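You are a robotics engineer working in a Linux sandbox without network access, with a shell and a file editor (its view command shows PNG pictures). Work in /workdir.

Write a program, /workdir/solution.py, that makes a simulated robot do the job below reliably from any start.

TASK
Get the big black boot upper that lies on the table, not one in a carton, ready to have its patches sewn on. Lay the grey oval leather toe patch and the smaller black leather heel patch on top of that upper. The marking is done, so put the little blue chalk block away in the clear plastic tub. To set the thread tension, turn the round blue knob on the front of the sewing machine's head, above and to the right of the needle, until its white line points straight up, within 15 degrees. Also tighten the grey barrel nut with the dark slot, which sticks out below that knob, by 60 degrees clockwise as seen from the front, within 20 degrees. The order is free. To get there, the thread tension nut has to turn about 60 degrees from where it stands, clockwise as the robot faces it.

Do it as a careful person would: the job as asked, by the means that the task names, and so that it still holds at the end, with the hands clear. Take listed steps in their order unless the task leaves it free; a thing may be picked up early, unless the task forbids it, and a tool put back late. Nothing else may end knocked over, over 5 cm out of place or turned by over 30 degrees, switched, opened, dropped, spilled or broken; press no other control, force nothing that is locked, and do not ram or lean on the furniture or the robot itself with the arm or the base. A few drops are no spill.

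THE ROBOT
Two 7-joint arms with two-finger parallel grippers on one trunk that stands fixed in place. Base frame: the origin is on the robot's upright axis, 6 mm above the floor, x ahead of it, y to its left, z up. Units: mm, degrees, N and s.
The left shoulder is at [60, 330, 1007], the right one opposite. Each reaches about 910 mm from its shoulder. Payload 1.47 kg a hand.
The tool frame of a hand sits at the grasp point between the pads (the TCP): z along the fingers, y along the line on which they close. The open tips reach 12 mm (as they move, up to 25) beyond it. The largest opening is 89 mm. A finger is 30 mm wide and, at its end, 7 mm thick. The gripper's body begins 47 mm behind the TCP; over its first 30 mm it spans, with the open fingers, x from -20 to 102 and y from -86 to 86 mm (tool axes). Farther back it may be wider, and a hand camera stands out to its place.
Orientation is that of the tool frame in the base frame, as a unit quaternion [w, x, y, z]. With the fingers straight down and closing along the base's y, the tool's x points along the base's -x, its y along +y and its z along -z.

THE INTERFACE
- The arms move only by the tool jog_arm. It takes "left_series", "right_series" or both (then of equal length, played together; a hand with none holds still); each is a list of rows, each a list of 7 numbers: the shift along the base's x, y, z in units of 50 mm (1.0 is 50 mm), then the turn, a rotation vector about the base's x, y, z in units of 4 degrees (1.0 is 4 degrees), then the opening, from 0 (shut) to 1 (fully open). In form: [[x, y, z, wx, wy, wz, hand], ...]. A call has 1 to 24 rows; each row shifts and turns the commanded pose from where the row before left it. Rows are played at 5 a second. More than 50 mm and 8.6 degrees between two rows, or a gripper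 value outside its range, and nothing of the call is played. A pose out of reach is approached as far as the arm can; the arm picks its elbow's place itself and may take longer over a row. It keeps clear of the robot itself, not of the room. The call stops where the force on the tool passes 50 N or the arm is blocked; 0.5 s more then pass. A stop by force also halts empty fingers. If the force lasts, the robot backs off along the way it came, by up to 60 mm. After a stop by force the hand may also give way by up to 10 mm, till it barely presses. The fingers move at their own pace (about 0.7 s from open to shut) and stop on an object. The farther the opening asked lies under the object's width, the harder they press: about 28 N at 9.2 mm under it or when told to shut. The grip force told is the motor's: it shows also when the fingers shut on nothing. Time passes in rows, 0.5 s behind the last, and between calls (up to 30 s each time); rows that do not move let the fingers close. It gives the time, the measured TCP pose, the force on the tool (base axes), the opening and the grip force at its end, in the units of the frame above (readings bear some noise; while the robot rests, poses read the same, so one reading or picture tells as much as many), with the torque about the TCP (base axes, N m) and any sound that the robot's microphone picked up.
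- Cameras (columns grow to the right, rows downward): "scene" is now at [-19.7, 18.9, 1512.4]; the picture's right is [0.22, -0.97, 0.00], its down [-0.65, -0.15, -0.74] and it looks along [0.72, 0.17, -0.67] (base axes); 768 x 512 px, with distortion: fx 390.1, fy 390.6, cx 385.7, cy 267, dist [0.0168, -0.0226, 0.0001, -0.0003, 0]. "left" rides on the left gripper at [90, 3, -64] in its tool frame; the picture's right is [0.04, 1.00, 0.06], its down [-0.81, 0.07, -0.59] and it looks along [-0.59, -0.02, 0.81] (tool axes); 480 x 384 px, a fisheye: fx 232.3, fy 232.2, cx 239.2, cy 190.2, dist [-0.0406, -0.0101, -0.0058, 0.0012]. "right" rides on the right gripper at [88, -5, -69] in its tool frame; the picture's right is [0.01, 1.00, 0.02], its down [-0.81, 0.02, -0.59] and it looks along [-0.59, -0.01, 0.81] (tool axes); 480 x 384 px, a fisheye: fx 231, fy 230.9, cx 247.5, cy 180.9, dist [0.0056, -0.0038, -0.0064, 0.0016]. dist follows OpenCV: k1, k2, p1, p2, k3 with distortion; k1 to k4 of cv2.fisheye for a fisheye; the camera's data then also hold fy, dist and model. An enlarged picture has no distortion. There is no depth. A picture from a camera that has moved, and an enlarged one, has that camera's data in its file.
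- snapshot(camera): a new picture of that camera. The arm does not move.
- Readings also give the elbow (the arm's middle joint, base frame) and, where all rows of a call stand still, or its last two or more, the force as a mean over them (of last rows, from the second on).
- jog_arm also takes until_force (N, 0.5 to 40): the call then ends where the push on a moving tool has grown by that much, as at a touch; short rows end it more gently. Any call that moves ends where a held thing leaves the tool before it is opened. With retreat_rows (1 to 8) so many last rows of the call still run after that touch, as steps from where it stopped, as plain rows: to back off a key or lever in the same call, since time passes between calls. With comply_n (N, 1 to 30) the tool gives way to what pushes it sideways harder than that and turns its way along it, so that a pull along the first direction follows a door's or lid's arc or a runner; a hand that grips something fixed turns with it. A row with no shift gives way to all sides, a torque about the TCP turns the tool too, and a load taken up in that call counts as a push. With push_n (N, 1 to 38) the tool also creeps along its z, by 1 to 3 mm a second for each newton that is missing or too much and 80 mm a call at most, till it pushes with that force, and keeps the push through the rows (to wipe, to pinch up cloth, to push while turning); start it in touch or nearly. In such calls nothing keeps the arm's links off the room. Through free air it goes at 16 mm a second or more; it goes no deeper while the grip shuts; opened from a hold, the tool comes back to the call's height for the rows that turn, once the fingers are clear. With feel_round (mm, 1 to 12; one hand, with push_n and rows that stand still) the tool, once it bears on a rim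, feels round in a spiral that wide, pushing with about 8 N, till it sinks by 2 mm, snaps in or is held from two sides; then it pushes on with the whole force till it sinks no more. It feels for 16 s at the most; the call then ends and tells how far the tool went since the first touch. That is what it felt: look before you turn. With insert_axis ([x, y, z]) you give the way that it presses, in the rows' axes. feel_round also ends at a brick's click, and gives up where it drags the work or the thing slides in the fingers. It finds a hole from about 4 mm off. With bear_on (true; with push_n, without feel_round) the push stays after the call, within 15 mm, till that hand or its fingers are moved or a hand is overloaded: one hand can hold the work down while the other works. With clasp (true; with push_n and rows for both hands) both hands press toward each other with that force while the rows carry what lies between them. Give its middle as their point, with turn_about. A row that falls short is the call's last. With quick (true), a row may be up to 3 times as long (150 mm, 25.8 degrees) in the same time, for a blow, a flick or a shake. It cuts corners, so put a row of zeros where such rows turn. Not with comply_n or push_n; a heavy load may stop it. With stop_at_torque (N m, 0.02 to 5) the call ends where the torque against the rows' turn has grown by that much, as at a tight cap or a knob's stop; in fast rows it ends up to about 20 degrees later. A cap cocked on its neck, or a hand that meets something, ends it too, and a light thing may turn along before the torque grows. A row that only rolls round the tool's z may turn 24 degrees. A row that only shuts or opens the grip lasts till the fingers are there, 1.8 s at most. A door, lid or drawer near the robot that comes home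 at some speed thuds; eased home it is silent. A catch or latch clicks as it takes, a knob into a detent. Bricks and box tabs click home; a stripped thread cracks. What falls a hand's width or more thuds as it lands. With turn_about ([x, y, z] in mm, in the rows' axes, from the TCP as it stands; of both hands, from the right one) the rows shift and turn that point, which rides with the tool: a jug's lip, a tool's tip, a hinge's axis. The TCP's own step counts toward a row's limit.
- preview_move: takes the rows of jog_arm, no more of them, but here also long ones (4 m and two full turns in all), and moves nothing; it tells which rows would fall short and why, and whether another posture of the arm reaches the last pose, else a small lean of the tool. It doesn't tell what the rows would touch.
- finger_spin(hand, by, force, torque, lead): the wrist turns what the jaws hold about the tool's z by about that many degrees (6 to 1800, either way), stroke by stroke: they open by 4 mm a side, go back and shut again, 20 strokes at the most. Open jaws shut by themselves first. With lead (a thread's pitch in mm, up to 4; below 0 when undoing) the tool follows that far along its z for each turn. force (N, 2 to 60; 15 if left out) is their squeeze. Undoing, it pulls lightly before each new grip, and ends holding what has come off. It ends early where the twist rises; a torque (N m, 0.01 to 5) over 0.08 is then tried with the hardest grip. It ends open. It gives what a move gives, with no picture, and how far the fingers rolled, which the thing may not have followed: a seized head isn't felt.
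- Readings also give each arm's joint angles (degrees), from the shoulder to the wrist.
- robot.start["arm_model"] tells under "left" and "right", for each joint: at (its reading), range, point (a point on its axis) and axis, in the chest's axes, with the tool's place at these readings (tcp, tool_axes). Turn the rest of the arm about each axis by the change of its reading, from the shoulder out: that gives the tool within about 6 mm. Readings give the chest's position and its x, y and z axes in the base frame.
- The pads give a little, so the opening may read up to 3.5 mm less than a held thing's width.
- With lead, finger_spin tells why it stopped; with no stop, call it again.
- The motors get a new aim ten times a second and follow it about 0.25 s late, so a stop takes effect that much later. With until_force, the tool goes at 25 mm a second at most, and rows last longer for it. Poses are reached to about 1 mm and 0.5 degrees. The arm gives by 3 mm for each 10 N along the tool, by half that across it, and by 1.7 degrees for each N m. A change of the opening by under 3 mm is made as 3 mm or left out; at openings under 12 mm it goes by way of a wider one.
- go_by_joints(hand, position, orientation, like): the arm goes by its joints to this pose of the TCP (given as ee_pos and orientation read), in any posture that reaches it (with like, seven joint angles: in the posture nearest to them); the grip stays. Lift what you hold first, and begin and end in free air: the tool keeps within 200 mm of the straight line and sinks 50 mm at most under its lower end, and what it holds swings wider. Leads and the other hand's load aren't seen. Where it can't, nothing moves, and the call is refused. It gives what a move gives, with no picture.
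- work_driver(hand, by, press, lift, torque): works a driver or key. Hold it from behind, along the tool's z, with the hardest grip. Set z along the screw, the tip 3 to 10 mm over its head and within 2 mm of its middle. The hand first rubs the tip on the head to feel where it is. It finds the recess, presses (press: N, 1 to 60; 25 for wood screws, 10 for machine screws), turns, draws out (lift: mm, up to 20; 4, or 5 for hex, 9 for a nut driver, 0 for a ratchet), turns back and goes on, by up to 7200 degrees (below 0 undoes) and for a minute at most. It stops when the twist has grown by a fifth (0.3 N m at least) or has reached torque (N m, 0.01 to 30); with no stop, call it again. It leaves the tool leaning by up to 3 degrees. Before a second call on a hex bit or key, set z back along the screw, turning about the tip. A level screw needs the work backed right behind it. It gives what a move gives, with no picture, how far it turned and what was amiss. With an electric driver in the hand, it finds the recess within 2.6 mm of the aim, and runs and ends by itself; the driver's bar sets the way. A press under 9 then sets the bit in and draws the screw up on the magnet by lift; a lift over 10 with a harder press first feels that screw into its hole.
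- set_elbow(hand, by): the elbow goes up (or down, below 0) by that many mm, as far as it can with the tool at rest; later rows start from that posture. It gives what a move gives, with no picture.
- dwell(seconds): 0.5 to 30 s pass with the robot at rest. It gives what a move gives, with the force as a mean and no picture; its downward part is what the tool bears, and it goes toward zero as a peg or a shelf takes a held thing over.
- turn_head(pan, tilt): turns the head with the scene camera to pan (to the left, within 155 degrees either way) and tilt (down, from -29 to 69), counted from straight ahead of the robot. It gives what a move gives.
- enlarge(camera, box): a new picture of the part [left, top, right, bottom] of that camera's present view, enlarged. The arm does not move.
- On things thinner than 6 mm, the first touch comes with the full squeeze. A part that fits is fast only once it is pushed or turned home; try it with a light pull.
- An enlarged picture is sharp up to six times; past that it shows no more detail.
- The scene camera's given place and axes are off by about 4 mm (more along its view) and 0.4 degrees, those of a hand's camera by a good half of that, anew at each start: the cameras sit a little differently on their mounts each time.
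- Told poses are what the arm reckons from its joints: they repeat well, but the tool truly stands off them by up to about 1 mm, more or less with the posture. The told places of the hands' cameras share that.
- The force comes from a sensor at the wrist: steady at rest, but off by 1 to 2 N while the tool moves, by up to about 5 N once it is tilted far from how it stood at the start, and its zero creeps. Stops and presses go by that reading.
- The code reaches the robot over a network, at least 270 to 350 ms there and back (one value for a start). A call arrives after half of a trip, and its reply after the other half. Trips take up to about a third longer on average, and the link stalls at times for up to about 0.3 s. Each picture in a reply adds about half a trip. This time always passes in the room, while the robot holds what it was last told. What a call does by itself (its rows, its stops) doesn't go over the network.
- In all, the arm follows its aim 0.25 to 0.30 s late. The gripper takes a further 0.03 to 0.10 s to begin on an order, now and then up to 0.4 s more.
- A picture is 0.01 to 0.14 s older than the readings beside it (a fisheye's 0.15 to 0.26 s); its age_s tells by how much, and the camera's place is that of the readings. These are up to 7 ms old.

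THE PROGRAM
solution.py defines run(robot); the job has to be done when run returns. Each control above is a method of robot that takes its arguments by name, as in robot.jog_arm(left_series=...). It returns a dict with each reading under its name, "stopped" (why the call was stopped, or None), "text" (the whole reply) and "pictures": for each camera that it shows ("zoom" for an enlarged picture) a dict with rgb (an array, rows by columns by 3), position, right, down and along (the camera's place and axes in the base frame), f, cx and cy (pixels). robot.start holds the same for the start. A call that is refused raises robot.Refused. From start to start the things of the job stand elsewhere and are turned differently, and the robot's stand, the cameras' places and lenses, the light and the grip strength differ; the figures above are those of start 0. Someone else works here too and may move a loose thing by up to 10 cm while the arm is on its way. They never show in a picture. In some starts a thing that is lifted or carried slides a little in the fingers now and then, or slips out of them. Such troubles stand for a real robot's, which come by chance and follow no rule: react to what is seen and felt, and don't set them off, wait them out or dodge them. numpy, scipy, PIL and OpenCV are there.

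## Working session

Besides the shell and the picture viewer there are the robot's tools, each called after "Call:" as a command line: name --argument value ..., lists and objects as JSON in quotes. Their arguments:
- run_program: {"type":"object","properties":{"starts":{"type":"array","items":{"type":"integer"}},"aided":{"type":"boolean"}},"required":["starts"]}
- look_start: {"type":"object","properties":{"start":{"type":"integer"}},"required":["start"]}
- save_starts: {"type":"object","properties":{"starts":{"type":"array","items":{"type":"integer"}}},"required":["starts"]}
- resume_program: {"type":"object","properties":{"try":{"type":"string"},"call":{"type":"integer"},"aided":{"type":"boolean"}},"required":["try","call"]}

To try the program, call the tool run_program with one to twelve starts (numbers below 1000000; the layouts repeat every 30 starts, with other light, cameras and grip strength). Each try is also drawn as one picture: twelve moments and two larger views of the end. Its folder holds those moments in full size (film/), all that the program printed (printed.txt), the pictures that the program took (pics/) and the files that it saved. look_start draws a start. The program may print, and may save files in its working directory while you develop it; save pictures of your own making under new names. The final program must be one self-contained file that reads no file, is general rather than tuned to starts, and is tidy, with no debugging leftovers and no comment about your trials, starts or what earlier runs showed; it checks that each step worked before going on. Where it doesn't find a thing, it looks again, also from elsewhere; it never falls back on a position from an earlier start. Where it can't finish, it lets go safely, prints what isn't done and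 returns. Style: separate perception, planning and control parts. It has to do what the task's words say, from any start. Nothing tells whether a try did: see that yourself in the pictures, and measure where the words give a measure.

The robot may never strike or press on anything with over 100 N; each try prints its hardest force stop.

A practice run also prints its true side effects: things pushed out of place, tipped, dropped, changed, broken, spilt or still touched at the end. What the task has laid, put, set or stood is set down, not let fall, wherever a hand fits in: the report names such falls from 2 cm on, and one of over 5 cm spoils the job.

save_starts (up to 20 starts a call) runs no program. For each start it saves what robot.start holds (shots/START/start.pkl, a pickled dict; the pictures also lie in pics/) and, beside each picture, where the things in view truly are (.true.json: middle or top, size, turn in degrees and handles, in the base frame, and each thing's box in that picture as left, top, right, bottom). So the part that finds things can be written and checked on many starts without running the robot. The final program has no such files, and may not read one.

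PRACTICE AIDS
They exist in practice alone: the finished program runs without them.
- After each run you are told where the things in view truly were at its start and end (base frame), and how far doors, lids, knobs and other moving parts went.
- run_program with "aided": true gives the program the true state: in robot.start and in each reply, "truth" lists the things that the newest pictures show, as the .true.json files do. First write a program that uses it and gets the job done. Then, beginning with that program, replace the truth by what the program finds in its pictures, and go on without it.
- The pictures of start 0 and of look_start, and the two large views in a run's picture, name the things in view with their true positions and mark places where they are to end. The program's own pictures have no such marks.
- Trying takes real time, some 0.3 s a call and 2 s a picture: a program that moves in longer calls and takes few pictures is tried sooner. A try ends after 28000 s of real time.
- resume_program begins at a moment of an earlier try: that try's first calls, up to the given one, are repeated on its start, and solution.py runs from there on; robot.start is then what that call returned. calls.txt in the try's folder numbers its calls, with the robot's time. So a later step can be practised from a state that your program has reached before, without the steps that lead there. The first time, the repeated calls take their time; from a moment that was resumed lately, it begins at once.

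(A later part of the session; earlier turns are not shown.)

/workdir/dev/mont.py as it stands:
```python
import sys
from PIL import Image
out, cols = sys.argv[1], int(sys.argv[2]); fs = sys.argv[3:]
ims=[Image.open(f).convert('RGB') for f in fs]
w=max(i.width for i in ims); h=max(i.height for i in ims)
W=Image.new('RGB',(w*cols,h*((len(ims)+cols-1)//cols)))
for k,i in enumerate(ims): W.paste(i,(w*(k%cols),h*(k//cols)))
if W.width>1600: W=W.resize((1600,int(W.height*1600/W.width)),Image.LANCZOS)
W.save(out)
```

```bash
cd /workdir && cat src/e_job.py
```

```text
# =============================================================================
# The job
# =============================================================================

NUT_TURN = 60.0
CONTROL_OPENING = 2 * KNOB_RADIUS + 12
PATCH_COUNT = 2
ATTEMPTS = 8
# Parts of the table to look down on, one after the other.
CHALK_SPOTS = ((80, 500), (230, 560), (0, 380), (-40, 560))
UPPER_SPOTS = ((-20, 400), (-20, 250), (60, 520))
PATCH_SPOTS = ((-80, -160), (-160, -340), (-80, 60))


class Worker:
    """Gets the arms about in the workplace."""

    def __init__(self, robot):
        self.rig, self.planner = Rig(robot), Planner(robot.start)
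        self.work_heading = robot.start["head pan, tilt"][0]

    def set_bench(self, bench):
        self.rig.frame = self.planner.bench = bench

    def swing_to(self, hand, posture, splits=2):
        """A leg that the robot refuses is tried in two halves."""
        try:
            self.rig.swing(hand, self.planner.arms[hand].pose_at(posture), posture)
        except Refusal:
            if not splits:
                raise
            for aim in ((self.rig.postures()[hand] + posture) / 2, posture):
                self.swing_to(hand, aim, splits - 1)

    def swing_through(self, hand, postures):
        for posture in postures:
            for leg in self.planner.legs(hand, self.rig.postures()[hand], posture):
                self.swing_to(hand, leg)

    def go_to_posture(self, hand, goal, near_enough):
        present = self.rig.postures()[hand]
        if np.abs(goal - present).max() > near_enough:
            self.swing_through(hand, self.planner.route(hand, present, goal))

    def rest(self, *hands):
        for hand in hands:
            self.go_to_posture(hand, self.planner.resting_posture(hand, self.work_heading), 20)

    def begin(self, plan):
        """Bring the plan's hand to its first pose, with the other hand out of the way."""
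        self.rest(*(hand for hand in HANDS if hand != plan.hand))
        self.go_to_posture(plan.hand, plan.posture, 10)
        self.rig.move(plan.hand, plan.poses[0], opening=plan.opening)

    def back_off(self):
        for hand in HANDS:
            clear = drawn_back(self.rig.pose(hand))
            if not self.rig.is_at(hand, clear, 5):
                self.rig.move(hand, clear, step=15)

    @contextmanager
    def carrying(self, hand, taken_at, opening):
        """If the way fails with the load still in the hand, set it down again where it was taken."""
        try:
            yield
        except Slipped:
            raise
        except Trouble:
            with suppress(Trouble):
                self.rig.move(hand, drawn_back(self.rig.pose(hand)), hover_over(taken_at))
            self.rig.creep(hand, taken_at)
            self.rig.set_fingers(hand, opening)
            raise

    def overviews(self, *spots):
        """Hands and their pictures from above, for each spot on the table that a hand can look down on."""
        for spot in spots:
            try:
                plan = self.planner.plan_overview(np.array(spot, float), self.rig.postures())
            except Trouble:
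                continue
            self.begin(plan)
            yield plan.hand, self.rig.look(plan.hand)


class Task:
    """A part of the job. attempt() returns once it has seen that part done; it may be called again after a Trouble."""

    def __init__(self, worker):
        self.worker, self.rig, self.planner = worker, worker.rig, worker.planner


class FindingTask(Task):
    name = "finding the sewing machine"

    def clear_the_view(self):
        for hand, posture in self.rig.postures().items():
            self.worker.swing_through(hand, self.planner.way_aside(hand, posture, self.worker.work_heading))

    def attempt(self):
        """The head looks round if need be."""
        self.clear_the_view()
        for aside, tilt in ((0, 42), (-25, 35), (25, 35), (-70, 40), (70, 40)):
            self.rig.call("turn_head", pan=float(np.clip(self.worker.work_heading + aside, -150, 150)), tilt=tilt)
            picture = self.rig.look("scene")
            bench = find_bench(picture)
            if bench:
                marks = bench.place([point for _, point in LANDMARKS.values()])
                box = picture.box_round((marks[:, None] + 35 * CUBE_CORNERS).reshape(-1, 3))
                self.worker.set_bench(find_bench(self.rig.enlarge("scene", box)) or bench)
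                return
        raise Trouble("the sewing machine is not to be seen")


class TurningTask(Task):
    """Turn a dial on the machine's front.

    Subclasses give read() and still_to_turn(), how deep the fingers go over the dial, the tolerance of its angle
    and how far off (mm) it may appear in one look.
    """

    def sight(self, hand, away, face):
        """Look at the dial from different rolls of the hand until two looks agree."""
        looks = []
        for roll in LONGEST_STROKE * np.array([0.5, -0.5, 0.0, 0.25, -0.25]):
            self.rig.move(hand, away.swung(face, X, roll))
            dial, axes = self.read(self.rig.look_closely(hand, face, (5, 40, 40)), face), self.rig.pose(hand).R
            if dial:
                for earlier_dial, earlier_axes in looks:
                    agreed = reconcile([earlier_dial, dial], [earlier_axes, axes], self.sighting_error)
                    if agreed:
                        return agreed
                looks.append((dial, axes))
        raise Trouble("its mark is not to be seen")

    def measure(self, face):
        """Stand before the dial, look at it and feel its face. Gives the hand, its pose there and the dial."""
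        plan = self.planner.plan_turning(face, CONTROL_OPENING + 4, self.rig.postures())
        self.worker.begin(plan)
        hand, away = plan.hand, plan.poses[0]
        dial = self.sight(hand, away, face)
        axes = self.rig.pose(hand).R
        leading_corner = np.round(np.clip(4 * axes[0, 0], -1, 1)) * FINGER_WIDTH / 2 * axes[:, 0]
        probe = tips_at(dial.face - leading_corner, axes, 0)
        self.rig.move(hand, probe.shifted(-30 * X), opening=0)
        if not self.rig.creep(hand, probe.shifted(25 * X), step=3.0):
            raise Trouble("it is not to be felt")
        touch = self.rig.pose(hand)
        self.rig.move(hand, touch.shifted(-20 * X))
        return hand, away.shifted(dial.face - face), replace(dial, face=dial.face + (touch.p - probe.p) * X)

    def stroke(self, hand, away, face, degrees):
        """Take the dial between the finger tips, turn it and let go."""
        degrees = float(np.clip(degrees, -LONGEST_STROKE, LONGEST_STROKE))
        grip = tips_at(face + self.depth * X, turn(X, -degrees / 2) @ away.R, 2 * KNOB_RADIUS)
        self.rig.move(hand, grip.shifted(-(self.depth + 18) * X), opening=CONTROL_OPENING)
        if self.rig.creep(hand, grip):
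            raise Trouble("the fingers met something beside it")
        try:
            self.rig.set_fingers(hand, 0)
            if not 15 < self.rig.width(hand) < CONTROL_OPENING - 5:
                raise Trouble("the fingers missed it")
            self.rig.twist(hand, face, X, degrees, torque=1.2)
        finally:
            self.rig.set_fingers(hand, CONTROL_OPENING)
        self.rig.move(hand, away.swung(face, X, degrees / 2), step=20)

    def adjust(self, hand, away, face, angle):
        for _ in range(3):
            if abs(self.still_to_turn(angle)) > self.tolerance:
                self.stroke(hand, away, face, self.still_to_turn(angle))
                angle = self.sight(hand, away, face).angle
        if abs(self.still_to_turn(angle)) > self.tolerance:
            raise Trouble(f"it is still {self.still_to_turn(angle):.0f} degrees off")


class KnobTask(TurningTask):
    name = "turning the blue knob's line straight up"
    depth, tolerance, sighting_error = 11.0, 7.0, 25.0
    read = staticmethod(read_knob)

    @staticmethod
    def still_to_turn(line):
        return wrapped(-line)

    def attempt(self):
        """The knob's measured place also refines the bench frame."""
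        hand, away, knob = self.measure(KNOB_FACE)
        self.worker.set_bench(self.rig.frame @ Pose(knob.face - KNOB_FACE, np.eye(3)))
        self.adjust(hand, away.shifted(KNOB_FACE - knob.face), KNOB_FACE, knob.angle)


class NutTask(TurningTask):
    name = "tightening the tension nut"
    depth, tolerance, sighting_error = 12.0, 10.0, 12.0
    read = staticmethod(read_nut)
    slot_at_first = None

    def still_to_turn(self, slot):
        return wrapped(self.slot_at_first + NUT_TURN - slot, 180)

    def attempt(self):
        hand, away, nut = self.measure(NUT_FACE)
        if self.slot_at_first is None:
            self.slot_at_first = nut.angle
        self.adjust(hand, away, nut.face, nut.angle)


class ChalkTask(Task):
    name = "putting the chalk into the tub"

    def sight_chalk(self, hand, near):
        return find_chalk(self.rig.look_closely(hand, at_height(near, 15), (45, 45, 15)), near)

    def sight_tub(self, hand, picture):
        tub = find_tub(picture)
        return tub and find_tub(self.rig.look_closely(hand, at_height(tub.centre, 40), (70, 70, 40)), tub.centre)

    def survey(self):
        """Look down on the table's left part until both the chalk and the tub have been seen."""
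        chalk = tub = None
        for hand, picture in self.worker.overviews(*CHALK_SPOTS):
            rough = find_chalk(picture)
            chalk = (rough and self.sight_chalk(hand, rough.pose.p[:2])) or chalk
            tub = self.sight_tub(hand, picture) or tub
            if chalk and tub:
                self.planner.tub = tub
                return chalk
        raise Trouble(f"the {'tub' if chalk else 'chalk'} is not to be seen")

    def take(self, chalk):
        """Gives the hand that has shut on the chalk, and the chalk in that hand's frame."""
        plan = self.planner.plan_chalk_grip(chalk, self.rig.postures())
        self.worker.begin(replace(plan, opening=FULL_OPENING))
        hand, grip = plan.hand, plan.poses[1]
        tub = find_tub(self.rig.look(hand))
        if tub and np.linalg.norm(tub.centre - self.planner.tub.centre) > 15:
            raise Trouble("the tub is no longer where it was")
        self.rig.set_fingers(hand, plan.opening)
        touched = self.rig.creep(hand, grip.advanced(-45), step=5.0)
        seen = self.sight_chalk(hand, chalk.pose.p[:2])
        if not seen or np.linalg.norm(seen.pose.p - chalk.pose.p) > 10:
            raise Trouble("the chalk is no longer where it was")
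        grip = grip.shifted(at_height((seen.pose.p - chalk.pose.p)[:2]))
        if touched or self.rig.creep(hand, grip.advanced(-35), grip, step=5.0):
            raise Trouble("the fingers met something beside the chalk")
        self.rig.set_fingers(hand, 0)
        if self.rig.width(hand) < 10:
            self.rig.set_fingers(hand, plan.opening)
            raise Trouble("the fingers missed the chalk")
        return hand, Chalk(self.rig.pose(hand).inverse() @ seen.pose, seen.size)

    def check_tub(self, hand, over_it):
        """The tub as it stands now; if the fingers hide too much of it, as seen from a step back."""
        tub = find_tub(self.rig.look(hand), self.planner.tub.centre)
        if tub is None:
            self.rig.move(hand, stepped_back(over_it))
            tub = self.sight_tub(hand, self.rig.look(hand))
        if tub is None:
            raise Trouble("the tub is no longer to be seen")
        return tub

    def carry_to_tub(self, hand, held):
        """Gives the way into the tub, at whose start the hand then is."""
        self.rig.move(hand, hover_over(self.rig.pose(hand)), step=20)
        for _ in range(4):
            carry, way = self.planner.plan_chalk_release(hand, self.rig.pose(hand), held, self.rig.width(hand),
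                                                         self.rig.postures()[hand])
            self.rig.move(hand, *carry)
            expected, self.planner.tub = self.planner.tub, self.check_tub(hand, way[0])
            shift = at_height(self.planner.tub.centre - expected.centre)
            if np.linalg.norm(shift) < 8:
                self.rig.move(hand, way[0].shifted(shift))
                return [pose.shifted(shift) for pose in way]
        raise Trouble("the tub does not stay in its place")

    def attempt(self):
        chalk = self.survey()
        if not self.planner.tub.holds(chalk):
            hand, held = self.take(chalk)
            opening = self.rig.width(hand) + RELEASE_GAP
            with self.worker.carrying(hand, self.rig.pose(hand), opening):
                way = self.carry_to_tub(hand, held)
            self.rig.creep(hand, *way[1:], force=3.0, step=5.0)
            self.rig.set_fingers(hand, opening)
            self.rig.move(hand, *(pose for pose in way[::-1] if pose.p[2] > self.rig.pose(hand).p[2] - 3), step=10)
            chalk = self.survey()
        if not self.planner.tub.holds(chalk):
            raise Trouble("the chalk lies beside the tub")


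class PatchTask(Task):
    name = "laying both patches on the upper"

    def __init__(self, worker):
        super().__init__(worker)
        self.close_up = None        # the last picture of the upper
        self.seats_used = []
        self.seen_on_upper = []

    def inspect_upper(self):
        """Finds the upper, notes a patch that has come to lie on it, and gives the picture."""
        for hand, picture in self.worker.overviews(*UPPER_SPOTS):
            upper = find_upper(picture)
            if upper:
                middle = at_height(upper.centre - (40, 20), SEAT_HEIGHT / 2)
                earlier, self.close_up = self.close_up, self.rig.look_closely(hand, middle, (130, 130, SEAT_HEIGHT / 2))
                if earlier:
                    self.seen_on_upper += [sheet.centre for sheet in find_covered(earlier, self.close_up, upper)[:1]]
                self.planner.upper = upper
                return picture
        raise Trouble("the boot upper is not to be seen")

    def loose_in(self, picture):
        return find_loose_leather(picture, self.planner.upper, self.planner.tub)

    def survey(self):
        """Patches that lie beside the upper; there are none once both have been seen on it."""
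        loose = self.loose_in(self.inspect_upper())
        for _, picture in self.worker.overviews(*PATCH_SPOTS):
            loose += self.loose_in(picture)
            if loose or len(self.seen_on_upper) >= PATCH_COUNT:
                return loose
        raise Trouble("a patch is to be seen neither on the upper nor beside it")

    def sight_patch(self, hand, near):
        loose = self.loose_in(self.rig.look(hand))
        if not loose:
            raise Trouble("the patch is no longer where it was")
        return nearest_patch(loose, near)

    def stand_over(self, patch):
        """Gives the seat, the plan, the patch as it lies when the hand is over it, and the pose for the pinch."""
        seats = seats_in_order(self.planner.upper, self.seats_used + self.seen_on_upper)
        for _ in range(3):
            seat, plan = self.planner.plan_patch(patch, seats, self.rig.postures())
            self.worker.begin(plan)
            expected, patch = patch, self.sight_patch(plan.hand, patch.centre)
            if np.linalg.norm(patch.centre - expected.centre) < 12:
                return seat, plan, patch, plan.poses[1].shifted(at_height(patch.centre - expected.centre))
        raise Trouble("the patch does not stay in its place")

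    def fold_up(self, hand, patch, pinch):
        """Press the open finger tips on the patch and draw them together."""
        self.rig.move(hand, pinch.shifted(18 * Z))
        if not self.rig.creep(hand, pinch.shifted(-12 * Z), force=3.0, step=2.5):
            raise Trouble("the table is not to be felt")
        if share_in_place(self.rig.look(hand), patch) < 0.75:
            raise Trouble("the patch is no longer where it was")
        self.rig.set_fingers(hand, FOLD_OPENING, step=5.0, rows_before=5, push_n=10)

    def sight_seat(self, hand, seat, over):
        """Go from beside the seat to over it; the pictures from both places give its height."""
        first = self.rig.look(hand)
        self.rig.move(hand, over)
        height = find_height([first, self.rig.look(hand)], seat)
        if height is None or height < LOWEST_SEAT:
            raise Trouble("the upper is not to be seen under the hand")
        return height

    def unfold(self, hand, down):
        """Let the patch spread as it comes down on the upper, which is soft and is not to be pressed."""
        self.rig.move(hand, down.shifted(28 * Z), step=15)
        self.rig.play(hand, self.rig.rows_through(hand, [down.shifted(8 * Z)], 3, 5, opening=40))
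        self.rig.set_fingers(hand, FULL_OPENING, step=5.0)
        self.rig.move(hand, hover_over(down), step=15)

    def lay(self, patch):
        seat, plan, patch, pinch = self.stand_over(patch)
        hand, (*_, lifted, on_the_way, beside, over, down) = plan.hand, plan.poses
        self.fold_up(hand, patch, pinch)
        with self.worker.carrying(hand, pinch, PINCH_OPENING):
            self.rig.move(hand, lifted, step=15)
            if share_in_place(self.rig.look(hand), patch) > 0.6:
                raise Slipped("the patch stayed on the table")
            self.rig.move(hand, on_the_way, beside)
            height = self.sight_seat(hand, seat, over)
        self.unfold(hand, down.shifted((height - SEAT_HEIGHT) * Z))
        self.seats_used.append(seat)

    def attempt(self):
        loose = self.survey()
        for _ in range(PATCH_COUNT):
            if loose:
                self.lay(nearest_patch(loose, self.planner.upper.centre))
                loose = self.survey()
        if loose:
            raise Trouble("a patch lies beside the upper")


def persevere(task):
    """Try a task until it is done. Gives the last Trouble if it never is."""
    for _ in range(ATTEMPTS):
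        try:
            try:
                return task.attempt()
            finally:
                task.worker.back_off()
        except Trouble as trouble:
            print(f"Trouble in {task.name}: {trouble}.")
            task.planner.note_failure()
            last = trouble
    return last


def run(robot):
    worker = Worker(robot)
    trouble = persevere(FindingTask(worker))
    if trouble:
        print(f"Nothing of the job is done: {trouble}.")
        return
    for task in (KnobTask(worker), NutTask(worker), ChalkTask(worker), PatchTask(worker)):
        trouble = persevere(task)
        if trouble:
            print(f"Not done: {task.name} ({trouble}).")
    try:
        worker.rest(*HANDS)
    except Trouble as trouble:
        print(f"The arms could not go back to rest: {trouble}.")
```

```bash
cd /workdir && python dev/mont.py /tmp/s27_tub.png 3 runs/045_start27/pics/091_zoom.png runs/045_start27/pics/119_zoom.png runs/045_start27/pics/117_zoom.png; fs=""; for d in runs/044_* runs/045_*; do fs="$fs $(ls $d/pics/*_zoom.png | tail -1)"; done; echo $fs; python dev/mont.py /tmp/final_uppers.png 5 $fs; md5sum solution.py
```

```text
runs/044_start182/pics/209_zoom.png runs/044_start187/pics/226_zoom.png runs/044_start190/pics/219_zoom.png runs/044_start200/pics/212_zoom.png runs/044_start202/pics/194_zoom.png runs/045_start25/pics/196_zoom.png runs/045_start26/pics/211_zoom.png runs/045_start27/pics/223_zoom.png runs/045_start28/pics/230_zoom.png runs/045_start29/pics/215_zoom.png
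c7ab59f221f8e0949c36115e2cde97bd  solution.py
```

View /tmp/s27_tub.png

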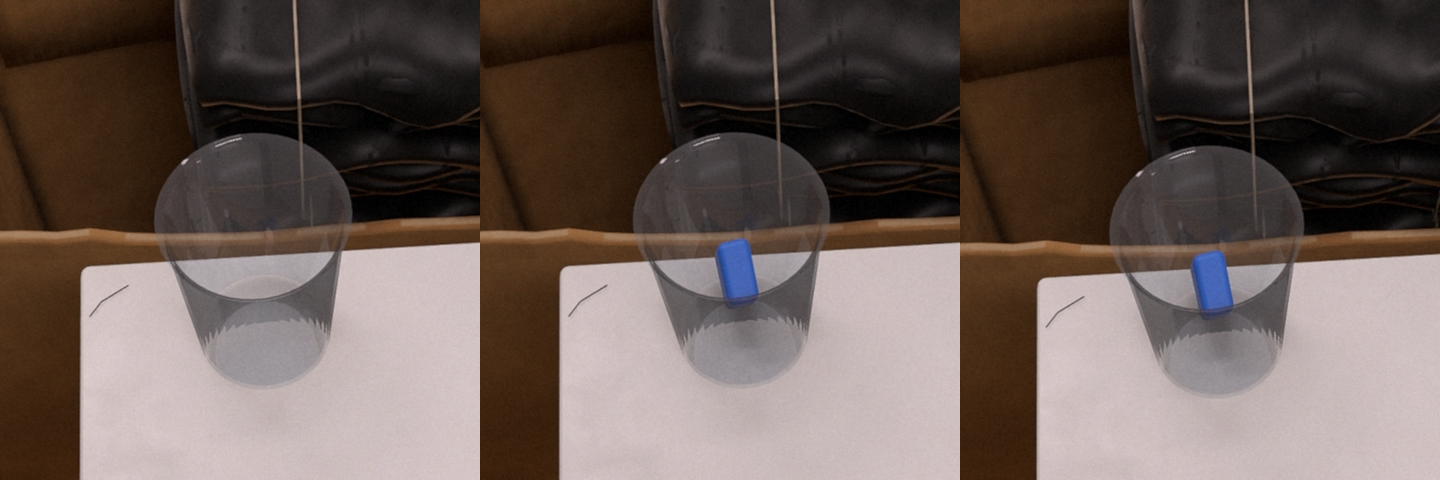

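View /tmp/final_uppers.png

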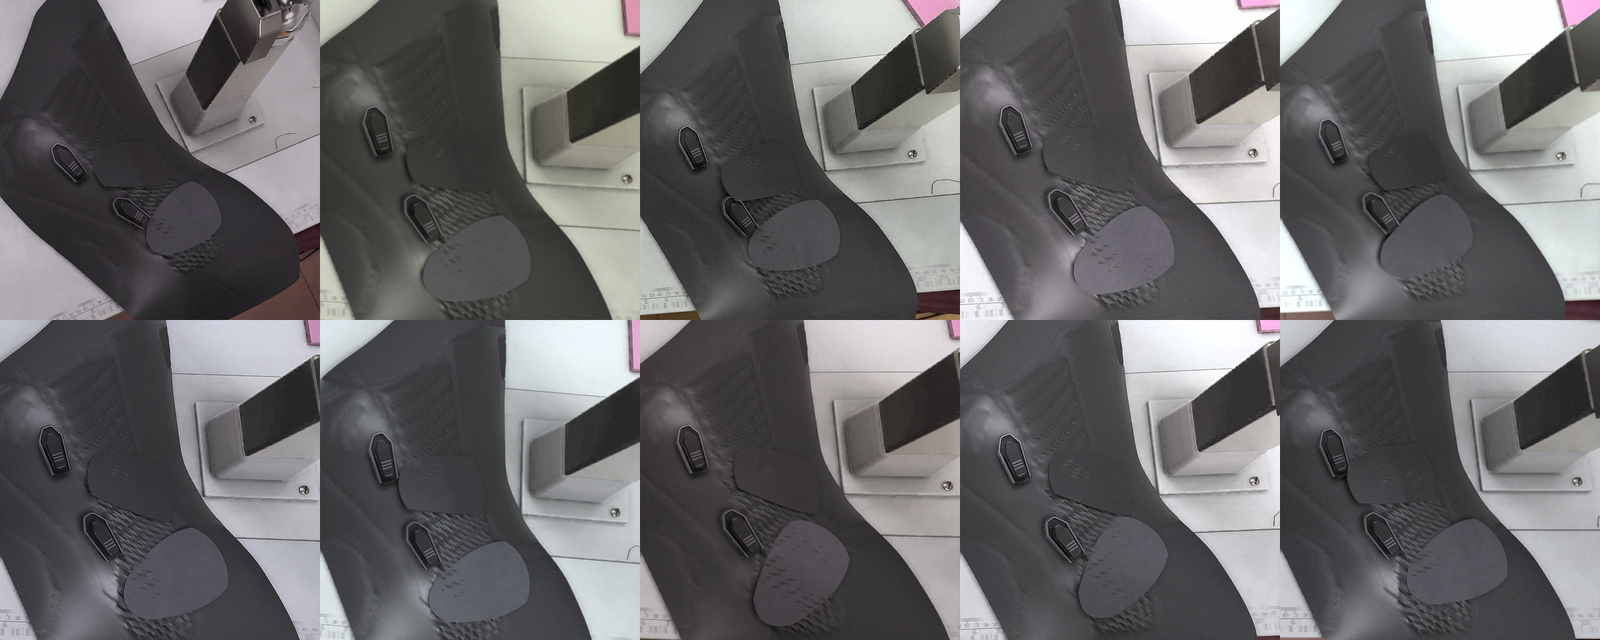

